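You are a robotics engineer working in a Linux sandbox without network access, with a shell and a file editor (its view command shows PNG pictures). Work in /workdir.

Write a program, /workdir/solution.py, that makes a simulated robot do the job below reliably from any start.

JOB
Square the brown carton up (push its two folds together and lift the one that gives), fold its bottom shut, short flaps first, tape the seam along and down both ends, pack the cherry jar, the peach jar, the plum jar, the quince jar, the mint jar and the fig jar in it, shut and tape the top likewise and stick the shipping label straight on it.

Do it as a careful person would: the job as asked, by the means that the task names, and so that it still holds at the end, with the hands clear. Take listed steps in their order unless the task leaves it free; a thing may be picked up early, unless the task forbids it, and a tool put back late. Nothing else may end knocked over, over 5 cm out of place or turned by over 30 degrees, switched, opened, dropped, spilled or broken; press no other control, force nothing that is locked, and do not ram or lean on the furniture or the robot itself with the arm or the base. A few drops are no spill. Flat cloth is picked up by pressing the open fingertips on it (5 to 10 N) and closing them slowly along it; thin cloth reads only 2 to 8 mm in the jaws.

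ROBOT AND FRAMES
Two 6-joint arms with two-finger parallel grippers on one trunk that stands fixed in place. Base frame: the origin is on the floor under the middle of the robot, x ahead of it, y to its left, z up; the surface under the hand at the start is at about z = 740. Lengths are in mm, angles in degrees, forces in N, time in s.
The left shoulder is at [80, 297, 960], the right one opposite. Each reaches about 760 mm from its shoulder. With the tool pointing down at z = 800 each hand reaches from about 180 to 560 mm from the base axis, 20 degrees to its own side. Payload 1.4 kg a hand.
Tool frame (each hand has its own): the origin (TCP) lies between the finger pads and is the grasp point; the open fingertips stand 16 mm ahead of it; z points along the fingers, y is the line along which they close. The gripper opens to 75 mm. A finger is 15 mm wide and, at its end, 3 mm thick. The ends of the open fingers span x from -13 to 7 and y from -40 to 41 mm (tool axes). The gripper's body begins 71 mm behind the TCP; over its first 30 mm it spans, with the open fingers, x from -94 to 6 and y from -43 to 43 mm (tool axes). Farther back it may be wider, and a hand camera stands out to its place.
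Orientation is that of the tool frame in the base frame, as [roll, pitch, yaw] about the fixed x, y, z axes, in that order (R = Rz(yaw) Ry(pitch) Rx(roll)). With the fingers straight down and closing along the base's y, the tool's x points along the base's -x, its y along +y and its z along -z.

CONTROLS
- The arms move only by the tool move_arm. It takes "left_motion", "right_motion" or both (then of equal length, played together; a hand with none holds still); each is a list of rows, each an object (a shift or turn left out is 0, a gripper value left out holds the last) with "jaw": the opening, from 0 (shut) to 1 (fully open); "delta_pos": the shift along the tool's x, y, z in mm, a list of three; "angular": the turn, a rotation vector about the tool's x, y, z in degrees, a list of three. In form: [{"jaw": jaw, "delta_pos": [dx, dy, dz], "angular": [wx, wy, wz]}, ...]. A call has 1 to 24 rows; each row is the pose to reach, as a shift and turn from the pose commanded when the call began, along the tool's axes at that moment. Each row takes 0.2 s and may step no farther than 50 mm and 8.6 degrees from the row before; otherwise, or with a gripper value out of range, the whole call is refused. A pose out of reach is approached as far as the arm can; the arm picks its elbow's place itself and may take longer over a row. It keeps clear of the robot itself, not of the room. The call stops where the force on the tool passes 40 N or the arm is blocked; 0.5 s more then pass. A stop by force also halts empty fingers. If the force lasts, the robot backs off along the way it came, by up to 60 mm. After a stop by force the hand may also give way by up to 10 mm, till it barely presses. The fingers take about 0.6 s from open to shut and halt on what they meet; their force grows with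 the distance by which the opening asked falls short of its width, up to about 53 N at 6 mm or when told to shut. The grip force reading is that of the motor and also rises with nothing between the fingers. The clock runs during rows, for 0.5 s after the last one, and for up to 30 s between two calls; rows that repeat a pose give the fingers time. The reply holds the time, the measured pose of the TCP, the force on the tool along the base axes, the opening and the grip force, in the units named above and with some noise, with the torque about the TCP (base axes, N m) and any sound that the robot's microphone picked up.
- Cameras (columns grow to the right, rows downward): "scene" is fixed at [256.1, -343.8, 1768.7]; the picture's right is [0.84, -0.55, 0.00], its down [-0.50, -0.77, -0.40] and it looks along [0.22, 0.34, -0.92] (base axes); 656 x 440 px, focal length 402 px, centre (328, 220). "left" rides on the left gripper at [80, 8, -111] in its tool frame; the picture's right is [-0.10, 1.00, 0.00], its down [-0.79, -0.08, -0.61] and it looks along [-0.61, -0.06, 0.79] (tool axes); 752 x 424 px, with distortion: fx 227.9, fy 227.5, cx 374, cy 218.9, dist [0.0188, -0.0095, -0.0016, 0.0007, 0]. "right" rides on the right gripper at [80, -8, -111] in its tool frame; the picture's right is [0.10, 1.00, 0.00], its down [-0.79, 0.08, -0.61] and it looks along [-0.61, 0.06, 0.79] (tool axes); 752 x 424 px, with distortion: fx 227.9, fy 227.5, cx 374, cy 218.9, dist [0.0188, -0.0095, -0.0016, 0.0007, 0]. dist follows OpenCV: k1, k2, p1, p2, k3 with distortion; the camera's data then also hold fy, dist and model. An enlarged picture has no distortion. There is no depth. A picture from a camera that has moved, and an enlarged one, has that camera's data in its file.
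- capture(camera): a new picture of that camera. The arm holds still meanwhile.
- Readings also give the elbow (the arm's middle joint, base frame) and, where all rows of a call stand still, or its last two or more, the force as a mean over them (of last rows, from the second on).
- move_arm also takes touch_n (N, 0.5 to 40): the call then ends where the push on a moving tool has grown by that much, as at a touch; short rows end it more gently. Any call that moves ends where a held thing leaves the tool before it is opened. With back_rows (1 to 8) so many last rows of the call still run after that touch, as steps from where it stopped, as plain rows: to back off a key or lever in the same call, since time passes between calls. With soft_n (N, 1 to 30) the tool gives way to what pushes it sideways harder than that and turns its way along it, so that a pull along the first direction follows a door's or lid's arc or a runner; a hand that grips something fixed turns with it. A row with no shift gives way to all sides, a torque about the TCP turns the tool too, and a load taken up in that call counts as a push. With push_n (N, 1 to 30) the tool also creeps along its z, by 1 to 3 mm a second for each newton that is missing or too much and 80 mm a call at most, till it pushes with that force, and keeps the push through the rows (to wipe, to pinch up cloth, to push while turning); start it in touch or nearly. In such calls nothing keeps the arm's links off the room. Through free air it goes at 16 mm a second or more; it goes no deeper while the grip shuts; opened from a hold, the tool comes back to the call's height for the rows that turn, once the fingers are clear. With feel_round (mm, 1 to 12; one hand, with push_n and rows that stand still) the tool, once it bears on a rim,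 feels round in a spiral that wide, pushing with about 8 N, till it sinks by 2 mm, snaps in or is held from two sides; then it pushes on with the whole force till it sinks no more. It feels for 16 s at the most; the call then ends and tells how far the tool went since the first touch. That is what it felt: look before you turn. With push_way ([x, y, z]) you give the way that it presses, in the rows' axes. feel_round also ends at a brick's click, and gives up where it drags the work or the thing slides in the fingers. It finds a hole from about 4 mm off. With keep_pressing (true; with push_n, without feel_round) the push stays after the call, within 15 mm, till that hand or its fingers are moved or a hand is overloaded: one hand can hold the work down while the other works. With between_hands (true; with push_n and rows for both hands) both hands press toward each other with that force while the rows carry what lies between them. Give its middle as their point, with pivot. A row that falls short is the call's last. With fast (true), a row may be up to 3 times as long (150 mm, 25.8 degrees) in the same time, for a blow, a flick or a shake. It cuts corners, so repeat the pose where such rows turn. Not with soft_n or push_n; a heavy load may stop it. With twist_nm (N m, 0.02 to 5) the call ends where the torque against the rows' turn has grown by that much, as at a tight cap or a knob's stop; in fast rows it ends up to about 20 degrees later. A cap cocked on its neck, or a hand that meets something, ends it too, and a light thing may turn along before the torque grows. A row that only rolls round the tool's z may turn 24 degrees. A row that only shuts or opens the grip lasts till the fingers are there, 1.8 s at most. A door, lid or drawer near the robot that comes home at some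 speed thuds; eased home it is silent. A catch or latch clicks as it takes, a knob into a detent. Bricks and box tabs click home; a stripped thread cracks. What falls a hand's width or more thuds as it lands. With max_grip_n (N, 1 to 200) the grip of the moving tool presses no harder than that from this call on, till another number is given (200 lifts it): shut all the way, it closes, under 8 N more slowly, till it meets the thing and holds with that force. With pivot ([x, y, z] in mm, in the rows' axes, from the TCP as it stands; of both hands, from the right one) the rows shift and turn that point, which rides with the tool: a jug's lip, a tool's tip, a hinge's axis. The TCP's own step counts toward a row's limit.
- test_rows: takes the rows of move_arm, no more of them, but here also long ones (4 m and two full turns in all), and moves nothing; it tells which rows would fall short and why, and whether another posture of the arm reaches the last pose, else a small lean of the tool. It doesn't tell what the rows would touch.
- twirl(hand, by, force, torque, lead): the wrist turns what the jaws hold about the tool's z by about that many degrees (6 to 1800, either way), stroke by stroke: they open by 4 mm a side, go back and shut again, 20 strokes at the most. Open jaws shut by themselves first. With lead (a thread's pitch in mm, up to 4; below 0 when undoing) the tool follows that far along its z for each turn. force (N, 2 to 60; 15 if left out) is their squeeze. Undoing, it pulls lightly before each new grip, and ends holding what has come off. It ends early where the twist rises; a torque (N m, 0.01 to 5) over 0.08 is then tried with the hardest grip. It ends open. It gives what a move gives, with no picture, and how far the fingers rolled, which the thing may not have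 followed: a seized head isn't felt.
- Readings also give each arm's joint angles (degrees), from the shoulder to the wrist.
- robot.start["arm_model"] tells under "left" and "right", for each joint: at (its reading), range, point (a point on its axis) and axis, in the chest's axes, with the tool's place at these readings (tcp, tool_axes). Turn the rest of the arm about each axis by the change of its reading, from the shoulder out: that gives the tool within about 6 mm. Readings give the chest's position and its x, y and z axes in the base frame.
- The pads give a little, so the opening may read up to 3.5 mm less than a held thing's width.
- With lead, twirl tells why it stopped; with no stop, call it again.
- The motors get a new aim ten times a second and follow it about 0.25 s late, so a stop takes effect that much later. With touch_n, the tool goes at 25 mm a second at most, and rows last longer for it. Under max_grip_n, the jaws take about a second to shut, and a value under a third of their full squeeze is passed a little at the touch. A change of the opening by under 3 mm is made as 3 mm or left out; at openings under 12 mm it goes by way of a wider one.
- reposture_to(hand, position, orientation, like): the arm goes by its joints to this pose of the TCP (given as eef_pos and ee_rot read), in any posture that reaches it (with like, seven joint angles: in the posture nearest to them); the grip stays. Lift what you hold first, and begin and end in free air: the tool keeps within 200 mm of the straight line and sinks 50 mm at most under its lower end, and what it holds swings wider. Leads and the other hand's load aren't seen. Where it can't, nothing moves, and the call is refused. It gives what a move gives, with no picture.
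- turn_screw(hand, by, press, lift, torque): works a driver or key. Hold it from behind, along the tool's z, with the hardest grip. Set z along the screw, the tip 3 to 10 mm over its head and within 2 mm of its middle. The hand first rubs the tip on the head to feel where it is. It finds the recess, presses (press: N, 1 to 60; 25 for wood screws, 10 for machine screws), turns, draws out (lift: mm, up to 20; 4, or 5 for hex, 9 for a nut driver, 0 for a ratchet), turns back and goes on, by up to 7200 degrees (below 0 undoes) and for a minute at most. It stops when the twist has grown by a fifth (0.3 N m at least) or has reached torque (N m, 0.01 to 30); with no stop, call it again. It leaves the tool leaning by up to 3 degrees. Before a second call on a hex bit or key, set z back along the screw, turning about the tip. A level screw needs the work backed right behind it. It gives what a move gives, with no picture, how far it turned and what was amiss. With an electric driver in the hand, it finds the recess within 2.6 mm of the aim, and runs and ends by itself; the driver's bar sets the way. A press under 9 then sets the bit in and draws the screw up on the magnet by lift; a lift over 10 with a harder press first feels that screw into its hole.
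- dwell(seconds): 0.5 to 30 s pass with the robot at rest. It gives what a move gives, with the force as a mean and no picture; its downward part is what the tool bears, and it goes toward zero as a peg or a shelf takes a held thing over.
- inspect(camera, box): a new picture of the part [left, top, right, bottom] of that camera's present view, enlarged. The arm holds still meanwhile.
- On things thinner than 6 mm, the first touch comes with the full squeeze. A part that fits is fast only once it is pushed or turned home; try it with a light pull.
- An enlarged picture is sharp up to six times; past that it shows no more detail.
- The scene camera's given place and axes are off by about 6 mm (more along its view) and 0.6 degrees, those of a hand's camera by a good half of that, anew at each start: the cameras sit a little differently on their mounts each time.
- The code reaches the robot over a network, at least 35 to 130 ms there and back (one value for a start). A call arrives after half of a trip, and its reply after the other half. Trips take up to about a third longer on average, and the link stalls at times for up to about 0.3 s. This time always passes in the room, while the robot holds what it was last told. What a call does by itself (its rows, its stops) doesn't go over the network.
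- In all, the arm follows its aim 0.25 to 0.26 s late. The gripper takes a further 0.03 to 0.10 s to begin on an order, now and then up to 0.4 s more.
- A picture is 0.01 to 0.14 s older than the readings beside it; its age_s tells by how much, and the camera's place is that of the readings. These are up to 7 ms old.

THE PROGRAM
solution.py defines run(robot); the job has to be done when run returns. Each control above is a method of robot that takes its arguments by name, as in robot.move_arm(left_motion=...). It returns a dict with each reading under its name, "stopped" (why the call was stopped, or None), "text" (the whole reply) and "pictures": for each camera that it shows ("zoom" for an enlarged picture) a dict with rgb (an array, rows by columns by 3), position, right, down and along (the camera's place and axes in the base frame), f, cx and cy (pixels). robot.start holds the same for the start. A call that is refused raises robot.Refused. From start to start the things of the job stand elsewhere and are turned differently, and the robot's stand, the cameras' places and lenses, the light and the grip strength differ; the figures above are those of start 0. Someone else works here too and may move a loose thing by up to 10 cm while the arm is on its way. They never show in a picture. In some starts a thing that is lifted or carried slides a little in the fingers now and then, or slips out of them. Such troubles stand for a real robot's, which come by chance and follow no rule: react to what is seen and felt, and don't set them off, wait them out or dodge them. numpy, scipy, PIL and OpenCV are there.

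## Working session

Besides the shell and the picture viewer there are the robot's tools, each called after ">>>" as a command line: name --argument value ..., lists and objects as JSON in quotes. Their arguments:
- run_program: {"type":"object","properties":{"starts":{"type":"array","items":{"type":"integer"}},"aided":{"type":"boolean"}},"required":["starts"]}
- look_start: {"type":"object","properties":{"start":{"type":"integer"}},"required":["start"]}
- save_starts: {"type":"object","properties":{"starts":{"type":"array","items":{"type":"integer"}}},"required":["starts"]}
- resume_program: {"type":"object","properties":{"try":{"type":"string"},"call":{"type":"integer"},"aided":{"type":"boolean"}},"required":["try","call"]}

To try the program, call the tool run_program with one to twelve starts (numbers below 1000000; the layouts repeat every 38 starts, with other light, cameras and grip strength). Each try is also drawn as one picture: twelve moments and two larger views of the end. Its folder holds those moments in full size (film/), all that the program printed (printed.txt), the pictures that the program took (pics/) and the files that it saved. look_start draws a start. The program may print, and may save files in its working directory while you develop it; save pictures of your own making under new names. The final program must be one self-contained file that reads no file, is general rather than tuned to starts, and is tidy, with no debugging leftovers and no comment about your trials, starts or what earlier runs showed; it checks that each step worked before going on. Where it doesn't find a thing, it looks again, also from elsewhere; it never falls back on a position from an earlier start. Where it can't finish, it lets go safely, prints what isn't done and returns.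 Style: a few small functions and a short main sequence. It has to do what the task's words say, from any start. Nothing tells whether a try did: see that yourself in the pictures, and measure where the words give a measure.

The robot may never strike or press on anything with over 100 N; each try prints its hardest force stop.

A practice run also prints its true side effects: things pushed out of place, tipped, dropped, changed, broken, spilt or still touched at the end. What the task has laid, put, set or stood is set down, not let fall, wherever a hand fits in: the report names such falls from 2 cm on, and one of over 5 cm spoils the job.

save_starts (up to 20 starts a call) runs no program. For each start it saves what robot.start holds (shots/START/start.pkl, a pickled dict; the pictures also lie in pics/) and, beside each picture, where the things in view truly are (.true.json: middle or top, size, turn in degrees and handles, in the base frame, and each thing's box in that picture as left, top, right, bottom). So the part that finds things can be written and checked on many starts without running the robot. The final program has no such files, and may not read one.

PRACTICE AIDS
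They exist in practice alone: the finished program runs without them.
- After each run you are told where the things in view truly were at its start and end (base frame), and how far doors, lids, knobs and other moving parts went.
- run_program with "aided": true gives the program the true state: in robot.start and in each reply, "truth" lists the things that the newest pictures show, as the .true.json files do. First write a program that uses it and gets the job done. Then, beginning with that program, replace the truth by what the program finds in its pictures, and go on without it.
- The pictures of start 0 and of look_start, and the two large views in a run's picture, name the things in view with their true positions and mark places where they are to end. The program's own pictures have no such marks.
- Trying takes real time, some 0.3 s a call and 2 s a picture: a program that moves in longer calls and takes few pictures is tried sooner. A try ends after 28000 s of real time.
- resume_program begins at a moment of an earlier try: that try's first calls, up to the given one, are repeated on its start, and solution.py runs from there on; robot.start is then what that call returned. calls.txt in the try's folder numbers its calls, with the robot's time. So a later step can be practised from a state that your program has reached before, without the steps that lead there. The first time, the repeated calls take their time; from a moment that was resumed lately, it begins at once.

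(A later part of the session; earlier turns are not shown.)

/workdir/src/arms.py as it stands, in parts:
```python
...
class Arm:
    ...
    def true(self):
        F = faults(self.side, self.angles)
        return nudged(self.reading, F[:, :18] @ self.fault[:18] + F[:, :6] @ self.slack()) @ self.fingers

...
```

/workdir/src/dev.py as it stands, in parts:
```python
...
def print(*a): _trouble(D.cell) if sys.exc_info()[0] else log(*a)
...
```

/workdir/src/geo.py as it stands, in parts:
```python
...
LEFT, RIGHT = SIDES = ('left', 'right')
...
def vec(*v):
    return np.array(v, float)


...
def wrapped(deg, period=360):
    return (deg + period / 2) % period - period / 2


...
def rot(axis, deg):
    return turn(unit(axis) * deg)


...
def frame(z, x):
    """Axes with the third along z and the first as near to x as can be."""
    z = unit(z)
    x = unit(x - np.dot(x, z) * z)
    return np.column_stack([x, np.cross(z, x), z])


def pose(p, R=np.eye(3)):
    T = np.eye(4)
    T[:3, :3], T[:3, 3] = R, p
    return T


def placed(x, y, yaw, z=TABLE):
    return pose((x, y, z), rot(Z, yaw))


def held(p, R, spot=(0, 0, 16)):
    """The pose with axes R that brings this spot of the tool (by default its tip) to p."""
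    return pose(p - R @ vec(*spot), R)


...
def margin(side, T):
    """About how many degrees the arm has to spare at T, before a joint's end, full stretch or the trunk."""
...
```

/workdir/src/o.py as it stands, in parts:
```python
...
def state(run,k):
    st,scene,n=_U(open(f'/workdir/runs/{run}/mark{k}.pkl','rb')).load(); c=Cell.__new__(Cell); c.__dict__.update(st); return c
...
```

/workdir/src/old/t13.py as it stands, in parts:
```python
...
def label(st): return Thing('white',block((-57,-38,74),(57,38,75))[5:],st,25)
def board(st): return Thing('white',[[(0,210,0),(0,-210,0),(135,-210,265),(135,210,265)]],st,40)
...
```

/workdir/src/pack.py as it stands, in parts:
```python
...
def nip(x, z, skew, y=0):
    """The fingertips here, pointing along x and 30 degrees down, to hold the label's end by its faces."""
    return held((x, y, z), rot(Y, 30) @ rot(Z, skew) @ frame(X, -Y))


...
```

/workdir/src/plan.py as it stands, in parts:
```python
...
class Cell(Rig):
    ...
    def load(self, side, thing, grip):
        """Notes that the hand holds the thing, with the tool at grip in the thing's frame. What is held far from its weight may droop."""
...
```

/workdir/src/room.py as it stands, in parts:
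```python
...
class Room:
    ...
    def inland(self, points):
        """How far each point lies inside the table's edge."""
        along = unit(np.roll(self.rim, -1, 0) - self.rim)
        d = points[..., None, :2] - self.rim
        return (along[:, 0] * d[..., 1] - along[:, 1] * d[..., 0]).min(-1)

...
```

```bash
cd /workdir/src; cat fold.py square.py; cat o.py
```

```text
# ---------------------------------------------------------------- folding the flaps

def flap_point(k, bend, off, radius):
    """A point this far off the outer face of flap k when it is bent in."""
    s, c = sincos(bend)
    crease = 111.75 * OUT[k] + 42 * Z if k % 2 else 76.75 * OUT[k] + 46 * Z
    return crease + radius * (c * Z - s * OUT[k]) + (CARD / 2 + 1 + off) * (c * OUT[k] + s * Z)


def on_short(k, bend, off=0):
    R = rot(Y, OUT[k, 0] * np.interp(bend, (0, 90, 150), (38, 35, 20))) @ frame(-Z, OUT[k])
    return held(flap_point(k, bend, off, 52), R, (np.interp(bend, (0, 60, 130), (-10, -2, 7)), 0, 16))


def on_long(k, bend, off=0, along=-50):
    return held(flap_point(k, bend, off, 57) + along * X, rot(X, -OUT[k, 1] * np.interp(bend, (0, 90), (28, 32))) @ rot(Y, -31) @ DOWN)


def on_first_long(k, bend, off=0):
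    return on_long(k, bend, off, -70)


def across_shorts(height, reach=55):
    """The fingers' sloping edge lying level over the gap between the short flaps."""
    s, c = sincos(40)
    return held((-reach, 20, height), frame(-s * X - c * Z, Z), (-10, 0, 16))


SHORTS, LONGS = {LEFT: 3, RIGHT: 1}, {LEFT: 2, RIGHT: 0}
SHORT_NEEDS = [(side, T) for side, k in SHORTS.items() for T in (raised(on_short(k, 0, 18), 30), on_short(k, 0, 18), on_short(k, 60), on_short(k, 135))]
LONG_NEEDS = [(side, on_long(k, bend, off)) for side, k in LONGS.items() for bend, off in ((0, 18), (90, 0))]
FIRST_LONG_NEEDS = [(RIGHT, across_shorts(46)), (RIGHT, across_shorts(130, 30)), (LEFT, on_first_long(0, 0, 18)), (LEFT, on_first_long(0, 90))]


def face_flaps(cell, F, finger, flaps):
    """Brings each hand's fingertips to its flap (flaps: side to k) as that stands."""
    bends = cell.room.carton.state[4:8]
    for side, k in flaps.items():
        cell.travel(side, raised(F @ finger(k, bends[k], 18), 30), jaw=0)
    confirm(cell)
    cell.move({side: [F @ finger(k, bends[k], off) for off in (15, 0)] for side, k in flaps.items()}, step=10)


def fold(cell, F, finger, flaps, bends):
    """Folds the flaps in through these bends, pushing harder or softer as the fingertips trail or lead."""
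    forces = {side: max(norm(cell.arm[side].push), 3) for side in flaps}
    for bend in bends:
        s, c = sincos(bend)
        ways = {side: F[:3, :3] @ (-c * OUT[k] - s * Z) for side, k in flaps.items()}
        cell.move({side: F @ finger(k, bend) for side, k in flaps.items()}, step=7, push={side: forces[side] * ways[side] for side in flaps})
        for side, k in flaps.items():
            forces[side] = np.clip(forces[side] + 0.4 * cell.arm[side].behind() @ ways[side], 0, 18)
            cell.room.carton.state[4 + k] = max(cell.room.carton.state[4 + k], 0.6 * (bend - 8.5))
    if max(cell.arm[side].behind() @ ways[side] for side in flaps) > 15:
        raise Trouble('a flap jams')


def leave_flaps(cell, F, finger, flaps, bend):
    """Gives the creases time to set, then lets the flaps spring back from this bend."""
    cell.call('dwell', seconds=10)
    rest = 0.64 * (bend - 8.5)
    cell.move({side: [F @ finger(k, b) for b in np.linspace(bend, rest, 4)[1:]] + [F @ finger(k, min(rest - 8, 65), 25)] for side, k in flaps.items()},
              step=12, push=dict.fromkeys(flaps, 0 * Z))
    cell.move({side: raised(cell.goal(side), 50) for side in flaps})
    cell.room.carton.state[4:8][list(flaps.values())] = rest


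def check_flaps(cell, flaps, unfolded=0):
    """Makes sure that these flaps have not sprung back to where they stood."""
    views, carton = see_carton(cell), cell.room.carton
    if likelier(views, carton, flaps, unfolded) > 15:
        carton.state[4:8][list(flaps)] = unfolded
        raise Trouble('the flaps do not stay down')


def fold_shorts(cell, F, bend):
    face_flaps(cell, F, on_short, SHORTS)
    fold(cell, F, on_short, SHORTS, np.linspace(cell.room.carton.state[[5, 7]].min(), bend, 14)[1:])
    leave_flaps(cell, F, on_short, SHORTS, bend)


def fold_bottom_shorts(cell):
    """They are pressed far into the empty carton, so that they stay down by themselves."""
    fold_shorts(cell, bring(cell, SHORT_NEEDS), 138)
    check_flaps(cell, (1, 3))


def fold_bottom_longs(cell):
    F = bring(cell, LONG_NEEDS + TAPE_NEEDS, TAPE_BODY, 4)
    face_flaps(cell, F, on_long, LONGS)
    fold(cell, F, on_long, LONGS, np.linspace(cell.room.carton.state[[4, 6]].min(), 90, 10)[1:])
    leave_flaps(cell, F, on_long, LONGS, 90)
    check_flaps(cell, (0, 2))


def fold_top_shorts(cell):
    """They rise again over the jars, so the right hand holds them down until the first long flap is over them."""
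    F, first = bring(cell, SHORT_NEEDS + FIRST_LONG_NEEDS + [(LEFT, raised(pinch(2, 38), height)) for height in (0, 70)]), {LEFT: 0}
    fold_shorts(cell, F, 108)
    check_flaps(cell, (1, 3))
    F = level(cell.room.carton)
    cell.travel(RIGHT, F @ across_shorts(135))
    cell.go(RIGHT, F @ across_shorts(72), step=12)
    cell.arm[RIGHT].spot = vec(-50, 0, -18)
    cell.go(RIGHT, F @ across_shorts(46), step=5, push=-8 * Z)
    face_flaps(cell, F, on_first_long, first)
    fold(cell, F, on_first_long, first, (10, 20, 30, 40))
    cell.go(RIGHT, F @ across_shorts(70), F @ across_shorts(135, 30), push=0 * Z, step=12)
    cell.arm[RIGHT].unload()
    cell.rest(RIGHT)
    fold(cell, F, on_first_long, first, (50, 60, 70, 80, 90))
    leave_flaps(cell, F, on_first_long, first, 90)
    cell.room.carton.state[[5, 7]] = 88
    check_flaps(cell, (0,))


def fold_top_longs(cell):
    """The right hand presses the first one down, and so holds the carton, while the left one folds the second."""
    F = bring(cell, LONG_NEEDS + TAPE_NEEDS, TAPE_BODY, 4)
    face_flaps(cell, F, on_long, LONGS)
    fold(cell, F, on_long, {RIGHT: 0}, np.linspace(cell.room.carton.state[4], 90, 5)[1:])
    cell.go(RIGHT, push=-18 * Z)
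    fold(cell, F, on_long, {LEFT: 2}, np.linspace(cell.room.carton.state[6], 90, 10)[1:])
    leave_flaps(cell, F, on_long, LONGS, 90)
    check_flaps(cell, (0, 2))


# ---------------------------------------------------------------- squaring the carton
# The flat carton's level frame has x along the tube and y toward the fold that lies on the table.

HOOK_Y, HOOK_JAW, HOOK_BEND, FLAP_SET = -80, 56, 42, 20


def flap_axes(bend):
    """The tool along the near long flap of the upper wall, when that is bent out this far."""
    return rot(Y, bend) @ rot(Z, 22) @ frame(X, -Y)


def on_flap(rise, bend=HOOK_BEND, radius=32):
    """The fingertips on that flap, this far from its crease, when the short walls have risen by this angle."""
    s, c = sincos(rise)
    return held(vec(-46, HOOK_Y + 150 * (1 - c), 150 * s - 0.9) - radius * rot(Y, bend) @ X, flap_axes(bend))


def lifting(rise):
    """The same with the hand nearly level, so that the upper wall is kept level by the fingers' faces and not by their friction."""
    return on_flap(rise, np.interp(rise, (2, 17, 60, 100), (HOOK_BEND, FLAP_SET, FLAP_SET, HOOK_BEND)))


def lower_tip(jaw=HOOK_JAW):
    return vec(7, jaw / 2 + 3, 16)


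def under_flap(x, height, jaw=HOOK_JAW):
    """The lower fingertip before that flap, with its lowest edge at this height above the table."""
    return held((x, HOOK_Y, height - 6.1), flap_axes(HOOK_BEND), lower_tip(jaw))


def lying(F, rise):
    """The carton's axes and state when it lies in the frame F with its short walls risen by this angle."""
    return Carton.LYING, vec(*at(F, 75 * (1 - sincos(rise)[1]) * Y)[:2], bearing(F[:3, 0]), 180 - rise, *[0] * 6, -FLAP_SET, 0)


def fold_stop(off=0, height=0):
    return touching((-65, 194 + off, height - 6.1), rot(X, -32) @ DOWN)


HOLD_DOWN = touching((26, 4, 6), rot(X, -30) @ rot(Y, -6) @ DOWN)


def skim(cell, F):
    """Feels for the table with the lower fingertip, and glides that just above it to under the flap. Returns the frame as felt."""
    arm, rise = cell.arm[RIGHT], 0
    arm.spot = lower_tip()
    cell.go(RIGHT, F @ under_flap(-150, 9), step=12)
    F = raised(F, cell.touch_down(RIGHT, F @ under_flap(-150, 0), range(2, -14, -2)))
    cell.go(RIGHT, F @ under_flap(-154, 8), F @ under_flap(-148, 6), step=3)
    for x in (-141, -134, -128, -122, -116):
        cell.go(RIGHT, F @ under_flap(x, 4.5 + rise), step=3)
        rise += 0.5 * (arm.behind()[2] - rise) + 2 * (arm.force()[2] < -5)
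    return F


def hook_flap(cell):
    """Holds the flat carton down with the left hand, while the right one gets under the upper flap's overhang, lifts it and pinches it."""
    F = bring(cell, [(LEFT, HOLD_DOWN), (RIGHT, under_flap(-145, 0)), (RIGHT, under_flap(-145, 40)), (RIGHT, on_flap(2))], enough=4)
    cell.travel(LEFT, raised(F @ HOLD_DOWN, 30), jaw=0)
    cell.travel(RIGHT, F @ under_flap(-140, 40), jaw=HOOK_JAW)
    confirm(cell)
    cell.press({LEFT: F @ HOLD_DOWN}, {LEFT: -22 * Z - 3 * F[:3, 0]})
    G = skim(cell, F)
    cell.room.carton.else_forms = [lying(F, 2)]
    for bend, radius, jaw in zip((4, 9, 16, 24, 32, 40, 47, 47, 47), (68, 68, 68, 68, 67, 64, 58, 48, 38), (56, 56, 56, 56, 49, 42, 35, 28, 22)):
        spring, R, cell.arm[RIGHT].spot = min(bend / 2.5, 6), rot(Y, bend), lower_tip(jaw)
        x, _, height = vec(-48, 0, 6.5) - radius * R @ X
        cell.go(RIGHT, G @ under_flap(x, height, jaw), jaw=jaw, push=G[:3, :3] @ R @ (2 + spring, 0, spring), step=3)
    cell.arm[RIGHT].unload()
    cell.go(RIGHT, G @ on_flap(2), jaw=0, push=0 * Z, step=3, hold=3)
    cell.lift(40, LEFT)
    return G


def catch_flap(cell, rise):
    """Pinches that flap again when the tube already lies partly open."""
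    F = placed(*cell.room.carton.state[:3], TABLE + 6.1) @ pose(75 * (sincos(rise)[1] - 1) * Y)
    cell.travel(RIGHT, F @ pose(-80 * rot(Y, FLAP_SET) @ X) @ lifting(rise), jaw=36)
    cell.go(RIGHT, F @ lifting(rise), step=10)
    cell.grip(RIGHT, 0)
    return F


def check_flap_held(cell):
    if cell.arm[RIGHT].width < 1:
        raise Trouble('the flap is not in the fingers')


def open_tube(cell, F, first):
    """Pushes the folds together and lifts the one that gives, from its first rise on past square, so that the walls spring back to it."""
    carton = cell.room.carton
    needs = [(RIGHT, lifting(rise)) for rise in (2, 17, 45, 90, 120, 140)] + [(LEFT, fold_stop()), (LEFT, fold_stop(25, 40))]
    body = np.vstack([skin((-121, -185, -6), (121, 185, 6)), skin((-121, 180, 40), (121, 320, 150))])
    place, _ = carton_place(cell, needs, body, F[2, 3], skin((-110, -165, -6), (110, 165, -6)))
    path = frames(np.linspace((*F[:2, 3], bearing(F[:3, 0])), place, 5), F[2, 3])
    F, shifted = path[-1], path[-1] @ pose(6 * Y)

    def lift(rises, left, down, **options):
        cell.go(RIGHT, *[shifted @ lifting(max(rise, first)) for rise in rises], push=left * F[:3, 1] - down * Z, **options)
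        check_flap_held(cell)

    check_flap_held(cell)
    cell.travel(LEFT, REST[LEFT])
    carton.else_forms = [lying(F, rise) for rise in (2, 15, 30, 45, 60, 75, 90)]
    cell.go(RIGHT, *path @ lifting(first), step=15, hold=2)
    carton.state[:3] = lying(F, first)[1][:3]
    cell.travel(LEFT, F @ fold_stop(12, 30))
    cell.press({LEFT: [F @ fold_stop(8, 4), F @ fold_stop(0, 0)]}, {LEFT: -8 * Z})
    lift([2], 6, 0, step=3)
    lift(range(5, 31, 3), 6, 0)
    lift((35, 40, 45, 50), 5, 0.5)
    if cell.arm[RIGHT].behind() @ F[:3, 1] > 16:
        lift(range(45, 1, -4), 0, 0)
        raise Trouble('the walls do not give')
    lift(range(55, 106, 5), 3, 2)
    lift([110], 1, 6, step=5)
    cell.go(LEFT, F @ fold_stop(30, 10), F @ fold_stop(130, 110), push=0 * Z)
    cell.go(LEFT, *sweep(LEFT, cell.goal(LEFT), held(SHOULDER[LEFT], rot(Z, 30), SHOULDER[LEFT]) @ REST[LEFT]), step=45)
    lift(range(115, 141, 5), 0, 7)
    cell.call('dwell', seconds=8)
    lift(range(135, 89, -5), 0, 0)
    return shifted


def stand_up(cell, F):
    """Lifts the open tube by its flap, and stands it on its far end with that flap toward the right hand."""
    carton, points = cell.room.carton, corners((-121.3, -113.5, -78.5), (121.3, 113.5, 78.5))
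    grip = pose((0, -75, -72.4)) @ on_flap(90, FLAP_SET, 38)
    upright = pose((0, 0, 0), rot(Z, -90) @ rot(Y, 90)) @ grip
    carton.state, carton.axes = vec(*F[:2, 3], -45, 90, -FLAP_SET, *[0] * 7), np.eye(3)
    needs = [(side, raised(T, height)) for side, T in ((RIGHT, upright), (LEFT, pinch(2, 25))) for height in (0, 70)]
    carton.state[:3], _ = carton_place(cell, needs, shell(carton), level(carton)[2, 3], footing(carton))
    T = level(carton) @ upright
    way = sweep(RIGHT, raised(cell.goal(RIGHT), 80), raised(T, 20))
    cell.go(RIGHT, *[raised(resting(P @ inv(grip), points), 20) @ grip for P in [cell.goal(RIGHT)] + way], step=18)
    cell.touch_down(RIGHT, T, range(10, -16, -4))
    cell.grip(RIGHT, 30)
    cell.go(RIGHT, T @ pose((0, 0, -40)), raised(T @ pose((0, 0, -40)), 35))


def square_up(cell):
    carton = cell.room.carton
    if carton.axes[2, 2] < 0.5:
        rise = min(180 - carton.state[3], 90)
        stand_up(cell, open_tube(cell, catch_flap(cell, rise) if rise > 8 else hook_flap(cell), rise))
        see_carton(cell)
    if carton.axes[2, 2] < 0.5 or abs(carton.state[3] - 90) > 12:
        raise Trouble('the carton does not stand square')
"""offline: from o import *; cell = state('060_start0', 3)"""
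import pickle, io, glob, json, time, types
_P='geo arms sight things room plan survey fetch shift square fold tape pack main'.split()
exec(compile(''.join(open(f'/workdir/src/{p}.py').read() for p in _P),'sol','exec'))
np.set_printoptions(precision=1, suppress=True, linewidth=220)
class _U(pickle.Unpickler):
    def persistent_load(self, n): return globals()[n]
def state(run,k):
    st,scene,n=_U(open(f'/workdir/runs/{run}/mark{k}.pkl','rb')).load(); c=Cell.__new__(Cell); c.__dict__.update(st); return c
def views_of(run,k=1):
    c=state(run,k); out=[]
    first={s:json.load(open(f'/workdir/runs/{run}/pics/000_{s}.json')) for s in SIDES}; c0=state(run,0)
    for f in sorted(glob.glob(f'/workdir/runs/{run}/pics/*.json'))[3:]:
        side=f[f.rindex('_')+1:-5]
        if side not in SIDES: continue
        p=json.load(open(f)); p['rgb']=cv2.imread(f[:-4]+'png')[:,:,::-1]; p={a:np.array(b) if isinstance(b,list) else b for a,b in p.items()}
        cam=lambda p: pose(p['position'],frame(vec(*p['along']),vec(*p['right'])))
        a=c.arm[side]; a.reading=a.told=cam(p)@inv(inv(c0.arm[side].reading)@cam(first[side])); a.angles=joints(side,a.reading); a.width=0
        o=c.arm[OTHER[side]]; o.reading=o.told=REST[o.side]; o.angles=joints(o.side,o.reading)
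        v=View(a,o,p); v.name=f[f.rindex('/')+1:-5]; out.append(v)
    return c,out
def mont(ims,cols,sc=1):
    ims=[cv2.resize(i,None,fx=sc,fy=sc,interpolation=cv2.INTER_AREA) for i in ims]
    while len(ims)%cols: ims.append(ims[0]*0)
    cv2.imwrite('/workdir/pics/a.png',np.vstack([np.hstack(ims[i:i+cols]) for i in range(0,len(ims),cols)]))
def bgr(v): return np.clip(v.rgb[:,:,::-1]*np.where(v.clear,1,.6)[...,None],0,255).astype(np.uint8)
def ortho(v,c,z,r=45,k=1.2):
    n=int(2*r*k); g=grid(np.linspace(r,-r,n),np.linspace(r,-r,n))+c[:2]; u,d=v.project(np.column_stack([g,np.full(len(g),z)]))
    return cv2.remap(bgr(v),u.reshape(n,n,2).astype('f4'),None,cv2.INTER_LINEAR)
def mkview(c,run,name):
    side=name.split('_')[1]; base=f'/workdir/runs/{run}/pics/{name}'
    p=json.load(open(base+'.json')); p['rgb']=cv2.imread(base+'.png')[:,:,::-1]; p={a:np.array(b) if isinstance(b,list) else b for a,b in p.items()}
    cam=lambda p: pose(p['position'],frame(vec(*p['along']),vec(*p['right'])))
    root=run if glob.glob(f'/workdir/runs/{run}/mark0.pkl') else max(r[14:-10] for r in glob.glob('/workdir/runs/*_'+run.split('_')[1]+'/mark0.pkl') if r[14:17]<=run[:3])
    first=json.load(open(f'/workdir/runs/{root}/pics/000_{side}.json')); c0=state(root,0)
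    a=c.arm[side]; a.reading=a.told=cam(p)@inv(inv(c0.arm[side].reading)@cam(first)); a.angles=joints(side,a.reading); a.width=0
    o=c.arm[OTHER[side]]; o.reading=o.told=REST[o.side]; o.angles=joints(o.side,o.reading)
    return View(a,o,p)
def drawn(v,things,crop=None):
    im=bgr(v)
    for t in things:
        o=Outline(v,t,t.state,7); u,z=v.project(o.points)
        for j in np.flatnonzero(o.shown&(z>20)): cv2.circle(im,tuple(np.clip(u[j],-9,2000).round().astype(int).tolist()),0,(0,255,0) if o.rim[j] else (255,255,0),-1)
    if crop:
        u=np.clip(v.project(vec(*things[0].state[:2],850))[0].astype(int),crop,(752-crop,424-crop)); im=im[u[1]-crop:u[1]+crop,u[0]-crop:u[0]+crop]
    return im
```

```bash
cd /workdir/src; cat survey.py things.py
```

```text
# ---------------------------------------------------------------- looking round

CALIBRATION_GAZES = [((430, 20, 750), *way) for way in ((-50, 45, 90, 380), (-20, 45, -30, 380), (-20, 45, -90, 320), (-70, 75, -110, 320),
                                                        (-90, 40, -30, 320), (-60, 25, -60, 380), (-80, 30, 30, 380))]
SIDE_GAZES = [((560, 200, 770), -12, 52, 0, 400), ((520, 420, 770), 12, 52, 0, 400), ((260, 420, 770), 90, 60, 0, 340)]
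MORE_GAZES = [((620, 60, 770), -25, 45, 0, 420), ((640, 400, 770), 10, 45, 0, 400), ((400, 540, 770), 45, 52, 0, 380), ((300, 150, 770), -80, 58, 0, 340)]


def calibrate(cell, view, doubt):
    """Learns the arms' faults from a view of the flat carton. Returns the doubt that is left of both."""
    carton, before, unknown = cell.room.carton, cell.room.carton.state, doubt[0, 0] > 900

    def fit(shift, doubt):
        carton.state = before + np.r_[shift, np.zeros(9)]
        x, after, support = refine(view, carton, doubt, aim_error(view, carton), (14, 10, 6, 4, 3, 2, 2))
        return support * (x @ np.linalg.pinv(doubt, 1e-9) @ x < 60), carton.state + x[:12], x[12:], after

    fits = [fit((0, 0, yaw), doubt) for yaw in ((0, 180) if unknown else (0,))]
    if max(entry[0] for entry in fits) < 0.7:
        carton.state = before
        shift = search([view], carton, 130, 45, 10)
        moved = [fit(shift + (0, 0, yaw), doubt + np.diag(np.r_[50, 50, 10, np.zeros(57)] ** 2)) for yaw in ((0, 180) if unknown else (0,))]
        fits += [entry for entry in moved if entry[0] > 0.8]
    _, carton.state, change, after = max(fits + [(0.75 if unknown else 0.55, before, np.zeros(48), doubt)], key=lambda entry: entry[0])
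    for side, part in zip(SIDES, change.reshape(2, 24)):
        cell.arm[side].learn(cell.arm[side].fault + part)
    return after


def tour(cell, side, gazes):
    for way in gazes:
        cell.go(side, *sweep(side, cell.goal(side), mirrored(side, *way)), step=45)
        yield cell.view(side)
    cell.go(side, *sweep(side, cell.goal(side), REST[side]), step=45)


def survey(cell):
    """Calibrates both arms on the flat carton and finds the things."""
    room = cell.room
    cell.move({side: sweep(side, cell.goal(side), REST[side]) for side in SIDES}, jaw=dict.fromkeys(SIDES, 0), step=45)
    views = [cell.view(side) for side in SIDES]
    room.carton = Carton((420, 30, 0, 178, *[0] * 8))
    room.carton.state[:3] += search(views, room.carton, 200, 90, 14)
    doubt = np.diag(np.r_[50, 50, 10, np.zeros(9), FAULT_SPREAD, FAULT_SPREAD] ** 2)
    for view in views:
        doubt = calibrate(cell, view, doubt)
    close = []
    for side in SIDES:
        for k, view in enumerate(tour(cell, side, CALIBRATION_GAZES + SIDE_GAZES)):
            if k < len(CALIBRATION_GAZES):
                doubt = calibrate(cell, view, doubt)
            (close if k < len(CALIBRATION_GAZES) else views).append(view)
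    if doubt[0, 0] > 100:
        raise Trouble('the flat carton was not found')
    room.carton.state[2] = wrapped(room.carton.state[2])
    room.find_table(views + close)
    for more in ([], MORE_GAZES):
        views += [view for side in SIDES if more for view in tour(cell, side, more)]
        room.find_fixtures(views)
        room.find_jars(views + close, 6)
        if room.gun and room.label and len(room.jars) == 6:
            room.gun_home = Gun(room.gun.state)
            return
    raise Trouble('not all things were found')


def likelier(views, carton, flaps, bend):
    """How much better the views bear out the carton with these flaps at this bend than with them as they are thought to be."""
    def score():
        found = [edges(view, Outline(view, carton, carton.state, 7), 2)[:2] for view in views]
        return sum(hits.sum() - 0.62 * seen.sum() for seen, hits in found)

    before, thought = score(), carton.state.copy()
    carton.state[4:8][list(flaps)] = bend
    after, carton.state = score(), thought
    return after - before


def find_form(views, carton, wide):
    """Finds the carton in the likeliest of the forms that its last handling may have left it in. Returns whether it did."""
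    fits = [(0.1, carton.axes, carton.state)]
    for carton.axes, state in [(carton.axes, carton.state), *carton.else_forms]:
        carton.state = state
        fits.append((refind(views, carton, wide), carton.axes, np.r_[carton.state[:4], state[4:]]))
        if fits[-1][0] > 0.85:
            break
    support, carton.axes, carton.state = max(fits, key=lambda fit: fit[0])
    return support > 0.1


def see_carton(cell):
    """Takes the hands to rest and finds the carton anew from there, else from nearer. Returns the views."""
    carton = cell.room.carton
    cell.rest()
    views = [cell.view(side) for side in SIDES]
    for side in (*SIDES, None):
        if find_form(views, carton, side != LEFT):
            carton.else_forms = []
            return views
        if side:
            views.append(cell.look(side, carton.pose()[:3, 3], 400))
            cell.rest(side)
    raise Trouble('the carton was not found')


def confirm(cell):
    """Makes sure, just before the hands close in, that the carton has not been moved."""
    carton, before = cell.room.carton, cell.room.carton.state
    seen = refind([cell.view(side) for side in SIDES], carton)
    change = carton.state - before
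    if seen and (norm(change[:2]) > 12 or abs(change[2]) > 5):
        raise Trouble('the carton was moved')
    carton.state = before


# ---------------------------------------------------------------- the things

CARD, FLAP, LID = 3.5, 75.3, 61.0
BOX_SIDES = np.array([(0, 1, 3, 2), (4, 6, 7, 5), (0, 4, 5, 1), (2, 3, 7, 6), (0, 2, 6, 4), (1, 5, 7, 3)])
UNIT_BOX = grid((0, 1), (0, 1), (0, 1))


def disc(x, y, z, radius, count=12):
    s, c = np.multiply(sincos(np.arange(count) * 360 / count), radius / np.cos(np.pi / count))
    return np.column_stack([x + c, y + s, z + 0 * s])


def corners(low, high):
    return vec(*low) + UNIT_BOX * (vec(*high) - low)


def skin(low, high):
    """Points on the edges of a cuboid."""
    spots = grid(*[np.linspace(0, 1, 5)] * 3)
    return vec(*low) + spots[(spots % 1 == 0).sum(1) > 1] * (vec(*high) - low)


def solid(low, high, radius=0, T=np.eye(4)):
    """A cuboid, or one widened sideways by a radius: its pose, half size and that radius."""
    return T @ pose((vec(*low) + high) / 2), (vec(*high) - low) / 2, radius


def distance(points, T, half, radius):
    d = np.abs(at(inv(T), points)) - half
    side = norm(np.maximum(d[..., :2], 0), axis=-1) + np.minimum(d[..., :2].max(-1), 0) - radius
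    return np.hypot(np.maximum(side, 0), np.maximum(d[..., 2], 0)) + np.minimum(np.maximum(side, d[..., 2]), 0)


class Thing:
    """Something rigid on the table, known by its faces of one colour. Its state is x, y and yaw."""
    name = colour = shape = parts = None
    swing, fewest = 40, 25

    def __init__(self, state=(0, 0, 0)):
        self.state = vec(*state)

    def faces(self, state):
        return at(self.pose(state), np.array([np.pad(face, ((0, len(self.shape[0]) - len(face)), (0, 0)), 'edge') for face in self.shape], float))

    def pose(self, state=None):
        return placed(*self.state if state is None else state)

    def solids(self):
        return [(self.pose() @ T, half, radius) for T, half, radius in self.parts]

    def outline(self):
        """Points on its skin, in its own axes."""
        rings = [at(T, corners(-half, half)[:, None] + disc(0, 0, 0, radius)) for T, half, radius in self.parts]
        return np.unique(np.concatenate(rings).reshape(-1, 3).round(), axis=0)

    def spread(self):
        return vec(7, 7, self.swing / 10)


class Jar(Thing):
    name, colour, moves = 'jar', 'white', 0
    weight, centre, width, opening = 1.5, (0, 0, 30), 49, 68
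    shape, parts = [disc(0, 0, LID, 19.7)], [solid((0, 0, 0), (0, 0, LID), 25)]


class Hub(Thing):
    colour, swing, shape = 'red', 0, [disc(0, 0, 54, 37.4)]


class Gun(Thing):
    """The tape gun on its side: origin under the hub of the roll, x from the handle toward the roller."""
    name, colour, shape = 'tape gun', 'red', [*Hub.shape, *corners((-188, -37.3, 14.5), (-59.5, -16.7, 43))[BOX_SIDES]]
    weight, centre, width, opening = 4.5, (-2.5, -12, 29), 21.5, 55
    parts = [solid((0, 0, 0), (0, 0, 58), 52), solid((-188, -38, 10), (-50, -16, 43)), solid((40, -75, 0), (120, -20, 56))]


class HeldGun(Gun):
    """The gun in the jaws. Its state is how far it has slid along its own axes, and turned about the jaws."""
    shape = [disc(0, 0, 54, 38, 36)]

    def __init__(self, tool, grip):
        super().__init__((0, 0, 0, 0))
        self.tool, self.grip = tool, grip

    def pose(self, state=None):
        *slide, pitch = self.state if state is None else state
        return self.tool @ inv(self.grip) @ held(self.grip[:3, 3] + slide, rot(Y, pitch), self.grip[:3, 3])


class Label(Thing):
    """The label on its feeder: x runs from its free end along it."""
    name, colour, shape = 'label', 'white', corners((-57, -38, 74), (57, 38, 75))[BOX_SIDES[5:]]
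    parts = [solid((-34, -60, 0), (86, 60, 75)), solid((-57, -38, 70), (-30, 38, 76))]


class Board(Thing):
    """The leaning sheet of instructions behind the work."""
    name, colour, shape = 'instruction sheet', 'white', [np.array([(0, 210, 0), (0, -210, 0), (135, -210, 265), (135, 210, 265)])]
    parts = [solid((0, -210, 0), (120, 210, 297), 0, pose((0, 0, 0), rot(Y, 27)))]


class Carton:
    """The carton. Its own axes: x along the seam, z along the tube. Walls and flaps count -y, +x, +y, -x.

    Its state is x, y, yaw, the walls' corner angle, and how far the four flaps at +z and the four at -z are bent in.
    """
    name, colour, swing, fewest = 'carton', 'card', 40, 40
    LYING = np.column_stack([Y, Z, X])

    def __init__(self, state=(0, 0, 0, 178, *[0] * 8)):
        self.state, self.axes, self.else_forms = vec(*state), self.LYING, []

    def slabs(self, state):
        """The corners of the twelve panels in the carton's own axes."""
        s, c = sincos(state[3])
        slant, slabs = 75 * vec(c, s, 0), []
        folds = [-110 * X - slant, 110 * X - slant, 110 * X + slant, -110 * X + slant]
        for k, (a, b) in enumerate(zip(folds, folds[1:] + folds[:1])):
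            along = unit(b - a)
            hinge, inset, out = (42, 2.8 * along, np.cross(along, Z)) if k % 2 else (46, 2 * along, np.cross(along, Z))
            slabs.append((a - hinge * Z, b - a, 2 * hinge * Z, CARD * out))
            for end, bend, first, last in ((1, state[4 + k], a + inset, b - inset), (-1, state[8 + k], b - inset, a + inset)):
                s, c = sincos(bend)
                thickness = CARD * (c * out + end * s * Z)
                slabs.append((first + end * hinge * Z + (CARD * out - thickness) / 2, last - first, FLAP * (end * c * Z - s * out), thickness))
        slabs = np.array(slabs)
        return slabs[:, :1] + UNIT_BOX @ slabs[:, 1:]

    def pose(self, state=None):
        """Where the carton's own axes lie as it rests on the table."""
        state = self.state if state is None else state
        return placed(*state[:3], TABLE - (self.slabs(state) @ self.axes[2]).min()) @ pose((0, 0, 0), self.axes)

    def faces(self, state):
        slabs = self.slabs(state)[slice(3, 9) if self.state[3] > 172 else slice(12)]
        return at(self.pose(state), slabs[:, BOX_SIDES].reshape(-1, 4, 3))

    def bounds(self):
        points = self.slabs(self.state).reshape(-1, 3)
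        return points.min(0), points.max(0)

    def solids(self):
        return [solid(*self.bounds(), 0, self.pose())]

    def spread(self):
        """How well its state is known before a fit; flaps that it rests on or that lie flat are taken as they are."""
        return vec(6, 6, 3, *[0] * 9) if self.state[3] > 172 else vec(6, 6, 3, 3, *[5] * 4, *[0] * 4)
```

```bash
cd /workdir/src; cat > /tmp/lay.py <<'E'
import json,glob,numpy as np
for s in range(38):
    f=glob.glob(f'/workdir/shots/{s}/*scene*.true.json')+glob.glob(f'/workdir/shots/{s}/pics/*scene*.true.json')
    d=json.load(open(f[0])); d=d if isinstance(d,list) else d.get('things',d)
    if s==0: print([ (t['name'],list(t)) for t in d][:30][-6:])
    g={t['name']:t for t in d}
    def p(k):
        t=[v for n,v in g.items() if k in n]
        if not t: return '-'
        t=t[0]; c=t.get('centre') or t.get('top') or t.get('pivot'); return '(%d,%d %s)'%(c[0],c[1],'%d'%t['turn'] if 'turn' in t and t['turn'] is not None else '')
    print(s,'box',p('brown carton'),'gun',p('gun'),'lab',p('label'),'brd',p('sheet') if p('sheet')!='-' else p('board'))
E
python3 /tmp/lay.py
```

```text
[('brown carton back wall', ['name', 'centre', 'moves', 'axis', 'pivot', 'now', 'shut_open', 'box']), ('brown carton left bottom flap', ['name', 'centre', 'handles', 'moves', 'axis', 'pivot', 'now', 'shut_open', 'box']), ('brown carton left wall', ['name', 'centre', 'moves', 'axis', 'pivot', 'now', 'shut_open', 'box']), ('brown carton back top flap', ['name', 'centre', 'handles', 'moves', 'axis', 'pivot', 'now', 'shut_open', 'box']), ('brown carton front top flap', ['name', 'centre', 'handles', 'moves', 'axis', 'pivot', 'now', 'shut_open', 'box']), ('brown carton left top flap', ['name', 'centre', 'handles', 'moves', 'axis', 'pivot',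 'now', 'shut_open', 'box'])]
0 box (446,82 ) gun - lab (539,-456 ) brd -
1 box (495,178 ) gun - lab (539,-361 ) brd -
2 box (399,29 ) gun - lab (583,-451 ) brd -
3 box (461,93 ) gun - lab (479,-476 ) brd -
4 box (436,45 ) gun - lab (576,-488 ) brd -
5 box (468,74 ) gun (525,-291 ) lab (524,-460 ) brd -
6 box (347,32 ) gun - lab (600,-421 ) brd -
7 box (443,69 ) gun - lab (534,-477 ) brd -
8 box (335,46 ) gun - lab (557,-515 ) brd -
9 box (508,115 ) gun - lab (552,-402 ) brd -
10 box (411,72 ) gun - lab (539,-483 ) brd -
11 box (446,91 ) gun - lab (398,-480 ) brd -
12 box (359,161 ) gun - lab (389,-437 ) brd -
13 box (469,20 ) gun - lab (608,-487 ) brd -
14 box (332,53 ) gun (484,-282 ) lab (544,-447 ) brd -
15 box (404,42 ) gun - lab (567,-471 ) brd -
16 box (460,21 ) gun - lab (751,-509 ) brd -
17 box (411,195 ) gun - lab (501,-387 ) brd -
18 box (390,160 ) gun (399,-196 ) lab (475,-340 ) brd -
19 box (326,8 ) gun - lab (357,-545 ) brd -
20 box (332,91 ) gun - lab (386,-473 ) brd -
21 box (381,226 ) gun (386,-186 ) lab (537,-365 ) brd -
22 box (340,10 ) gun - lab (425,-490 ) brd -
23 box (404,51 ) gun - lab (515,-457 ) brd -
24 box (457,89 ) gun - lab (458,-439 ) brd -
25 box (411,26 ) gun - lab (494,-496 ) brd -
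26 box (404,137 ) gun - lab (389,-399 ) brd -
27 box (400,116 ) gun - lab (568,-431 ) brd -
28 box (404,125 ) gun - lab (609,-395 ) brd -
29 box (440,110 ) gun (449,-246 ) lab (525,-390 ) brd -
30 box (451,110 ) gun (448,-238 ) lab (559,-413 ) brd -
31 box (507,46 ) gun (465,-307 ) lab (530,-473 ) brd -
32 box (390,24 ) gun - lab (560,-513 ) brd -
33 box (450,110 ) gun (499,-246 ) lab (575,-390 ) brd -
34 box (460,41 ) gun - lab (706,-473 ) brd -
35 box (426,64 ) gun - lab (552,-469 ) brd -
36 box (361,186 ) gun - lab (473,-397 ) brd -
37 box (440,110 ) gun - lab (525,-390 ) brd -
```

```bash
cd /workdir/src; cat > a2.py <<'E'
from o import *
runs={}
for f in sorted(glob.glob('/workdir/runs/0[6-9]*/mark1.pkl')):
    run=f.split('/')[3]; runs[int(run[9:])%38]=run
for s in sorted(runs):
    c=state(runs[s],1); r=c.room; r.kept=[]; L=r.label.pose()
    out=[]
    for skew in (-30,-15,0,15,30,45):
        P=np.array([L@nip(x,z,skew) for x,z in ((-87, 82), (-37, 85), (-32, 155), (-45, 200))])
        out.append(margin(RIGHT,P).round().astype(int).tolist())
    print(s,r.label.state.round(),'b',r.board and r.board.state.round(),'g',r.gun.state.round(),'edge',round(400 - r.inland(vec(400, 0, 0))),*out)
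E
python3 a2.py
```

```text
0 [ 535. -452.   -0.] b [702. -47.   4.] g [ 554. -295.    4.] edge 240 [21, 26, 26, 26] [20, 22, 22, 22] [15, 17, 17, 17] [5, 9, 10, 9] [-14, -5, -5, -6] [-51, -37, -35, -39]
1 [ 537. -359.  -22.] b [800. 118.  -2.] g [ 636. -197.   -1.] edge 333 [26, 28, 29, 28] [39, 43, 43, 42] [26, 36, 39, 41] [18, 28, 32, 34] [14, 26, 29, 30] [16, 26, 30, 31]
2 [ 568. -450.  -26.] b [750.  93.  -4.] g [ 586. -298.    0.] edge 280 [31, 34, 34, 33] [43, 45, 45, 46] [33, 40, 39, 40] [27, 35, 35, 36] [26, 32, 31, 32] [27, 27, 27, 27]
3 [ 474. -475.   20.] b [708. -13.   1.] g [ 526. -260.   15.] edge 242 [3, 7, 7, 6] [-9, -1, -1, -2] [-29, -16, -15, -18] [-59, -42, -40, -45] [-38, -50, -52, -48] [-21, -28, -28, -31]
4 [ 578. -476.    5.] b [763.  82.   1.] g [ 580. -290.    9.] edge 290 [19, 20, 20, 20] [15, 17, 17, 17] [9, 12, 12, 11] [-3, 3, 3, 2] [-25, -15, -14, -17] [-61, -50, -49, -52]
5 [ 520. -455.    8.] b [750. -47.  -0.] g [ 556. -273.    8.] edge 285 [12, 19, 19, 19] [12, 15, 15, 14] [3, 8, 8, 7] [-14, -5, -4, -6] [-43, -29, -28, -31] [-45, -57, -59, -55]
6 [ 607. -420.    4.] b [656. -12.   7.] g [ 429. -289.   21.] edge 206 [25, 26, 26, 26] [22, 23, 23, 22] [17, 19, 19, 18] [9, 12, 13, 12] [-5, 1, 1, 0] [-36, -24, -23, -26]
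7 [ 530. -469.   17.] b [629. -18.  -0.] g [ 409. -255.   12.] edge 180 [8, 11, 11, 11] [1, 6, 6, 5] [-12, -5, -4, -6] [-36, -23, -22, -25] [-56, -55, -53, -57] [-30, -38, -39, -37]
9 [ 550. -398.   -7.] b [743.  15.  -1.] g [ 580. -234.    7.] edge 292 [34, 38, 38, 38] [25, 33, 33, 33] [19, 29, 29, 29] [19, 24, 24, 24] [14, 17, 17, 16] [-3, 3, 4, 2]
14 [ 539. -440.  -12.] b [716.  -7.   2.] g [ 514. -261.   10.] edge 238 [34, 38, 38, 39] [25, 33, 33, 33] [19, 29, 29, 29] [19, 24, 24, 24] [14, 17, 17, 17] [-3, 3, 4, 3]
16 [ 732. -506.  -17.] b [ 767. -104.   -1.] g [ 587. -333.    6.] edge 328 [36, 14, 12, 14] [33, 30, 26, 29] [30, 30, 30, 30] [27, 27, 27, 27] [23, 24, 24, 24] [17, 18, 19, 18]
20 [ 378. -473.  -20.] b [572. -35.  -0.] g [ 366. -237.    4.] edge 150 [-9, 7, 8, 18] [-12, 3, 5, 12] [-24, -1, 5, 10] [-15, 0, 5, 13] [-19, -3, 0, -3] [-62, -37, -35, -41]
26 [ 401. -395.  -11.] b [681. 123.  -3.] g [ 509. -240.    4.] edge 203 [-4, 12, 14, 21] [-6, 4, 9, 13] [-29, -2, 4, 10] [-15, -3, 4, 10] [-12, 4, 6, 6] [-49, -23, -21, -26]
31 [ 540. -473.  -18.] b [705. -88.   9.] g [ 512. -301.   -2.] edge 252 [39, 40, 40, 40] [29, 35, 35, 35] [23, 30, 30, 30] [21, 26, 26, 26] [18, 20, 20, 19] [4, 9, 9, 8]
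32 [ 545. -508.   -3.] b [ 720. -111.    1.] g [ 558. -340.    3.] edge 282 [22, 23, 23, 23] [18, 20, 20, 19] [12, 15, 15, 14] [2, 7, 7, 6] [-18, -9, -8, -10] [-55, -42, -41, -44]
35 [ 544. -477.    6.] b [696.  -1.   3.] g [ 556. -300.    3.] edge 290 [18, 19, 19, 19] [13, 15, 16, 15] [6, 9, 10, 9] [-8, -1, -1, -2] [-35, -23, -22, -24] [-52, -60, -59, -62]
```

```bash
cd /workdir/src; cat > a2.py <<'E'
from o import *
def nip2(x, z, skew, flip, pitch=30, y=0):
    return held((x, y, z), rot(Y, pitch) @ rot(Z, flip*skew) @ frame(X, -flip*Y))
for s in range(38):
    d=json.load(open(glob.glob(f'/workdir/shots/{s}/**/*scene*.true.json',recursive=True)[0])); d=d if isinstance(d,list) else d.get('things',d)
    t=[t for t in d if 'label' in t['name']][0]
    if s==0: print(t)
    yaw=[v for k,v in t.items() if 'turn' in k][0]; yaw=wrapped(yaw,90)
    L=placed(*t['centre'][:2],yaw)
    out=[]
    for flip,pitch in ((1,30),(-1,30),(1,42),(-1,42)):
      out.append([int(margin(RIGHT,np.array([L@nip2(x,z,skew,flip,pitch) for x,z in ((-70, 80), (-37, 85), (-32, 155), (-45, 200))])).min()) for skew in (-15,0,15,30,45)])
    if max(out[0])<16: print(s,np.round(t['centre'][:2]),round(yaw),*out)
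E
python3 a2.py
```

```text
{'name': 'shipping label', 'centre': [539.0, -456.0, 815.0], 'size': [76.0, 114.0, 0.0], 'yaw': -91.0, 'tilt': 0, 'foot_top_z': [814.0, 816.0], 'box': [437, 342, 499, 402]}Traceback (most recent call last):
  File "/workdir/src/a2.py", line 8, in <module>
    yaw=[v for k,v in t.items() if 'turn' in k][0]; yaw=wrapped(yaw,90)
        ~~~~~~~~~~~~~~~~~~~~~~~~~~~~~~~~~~~~~~~^^^
IndexError: list index out of range
```

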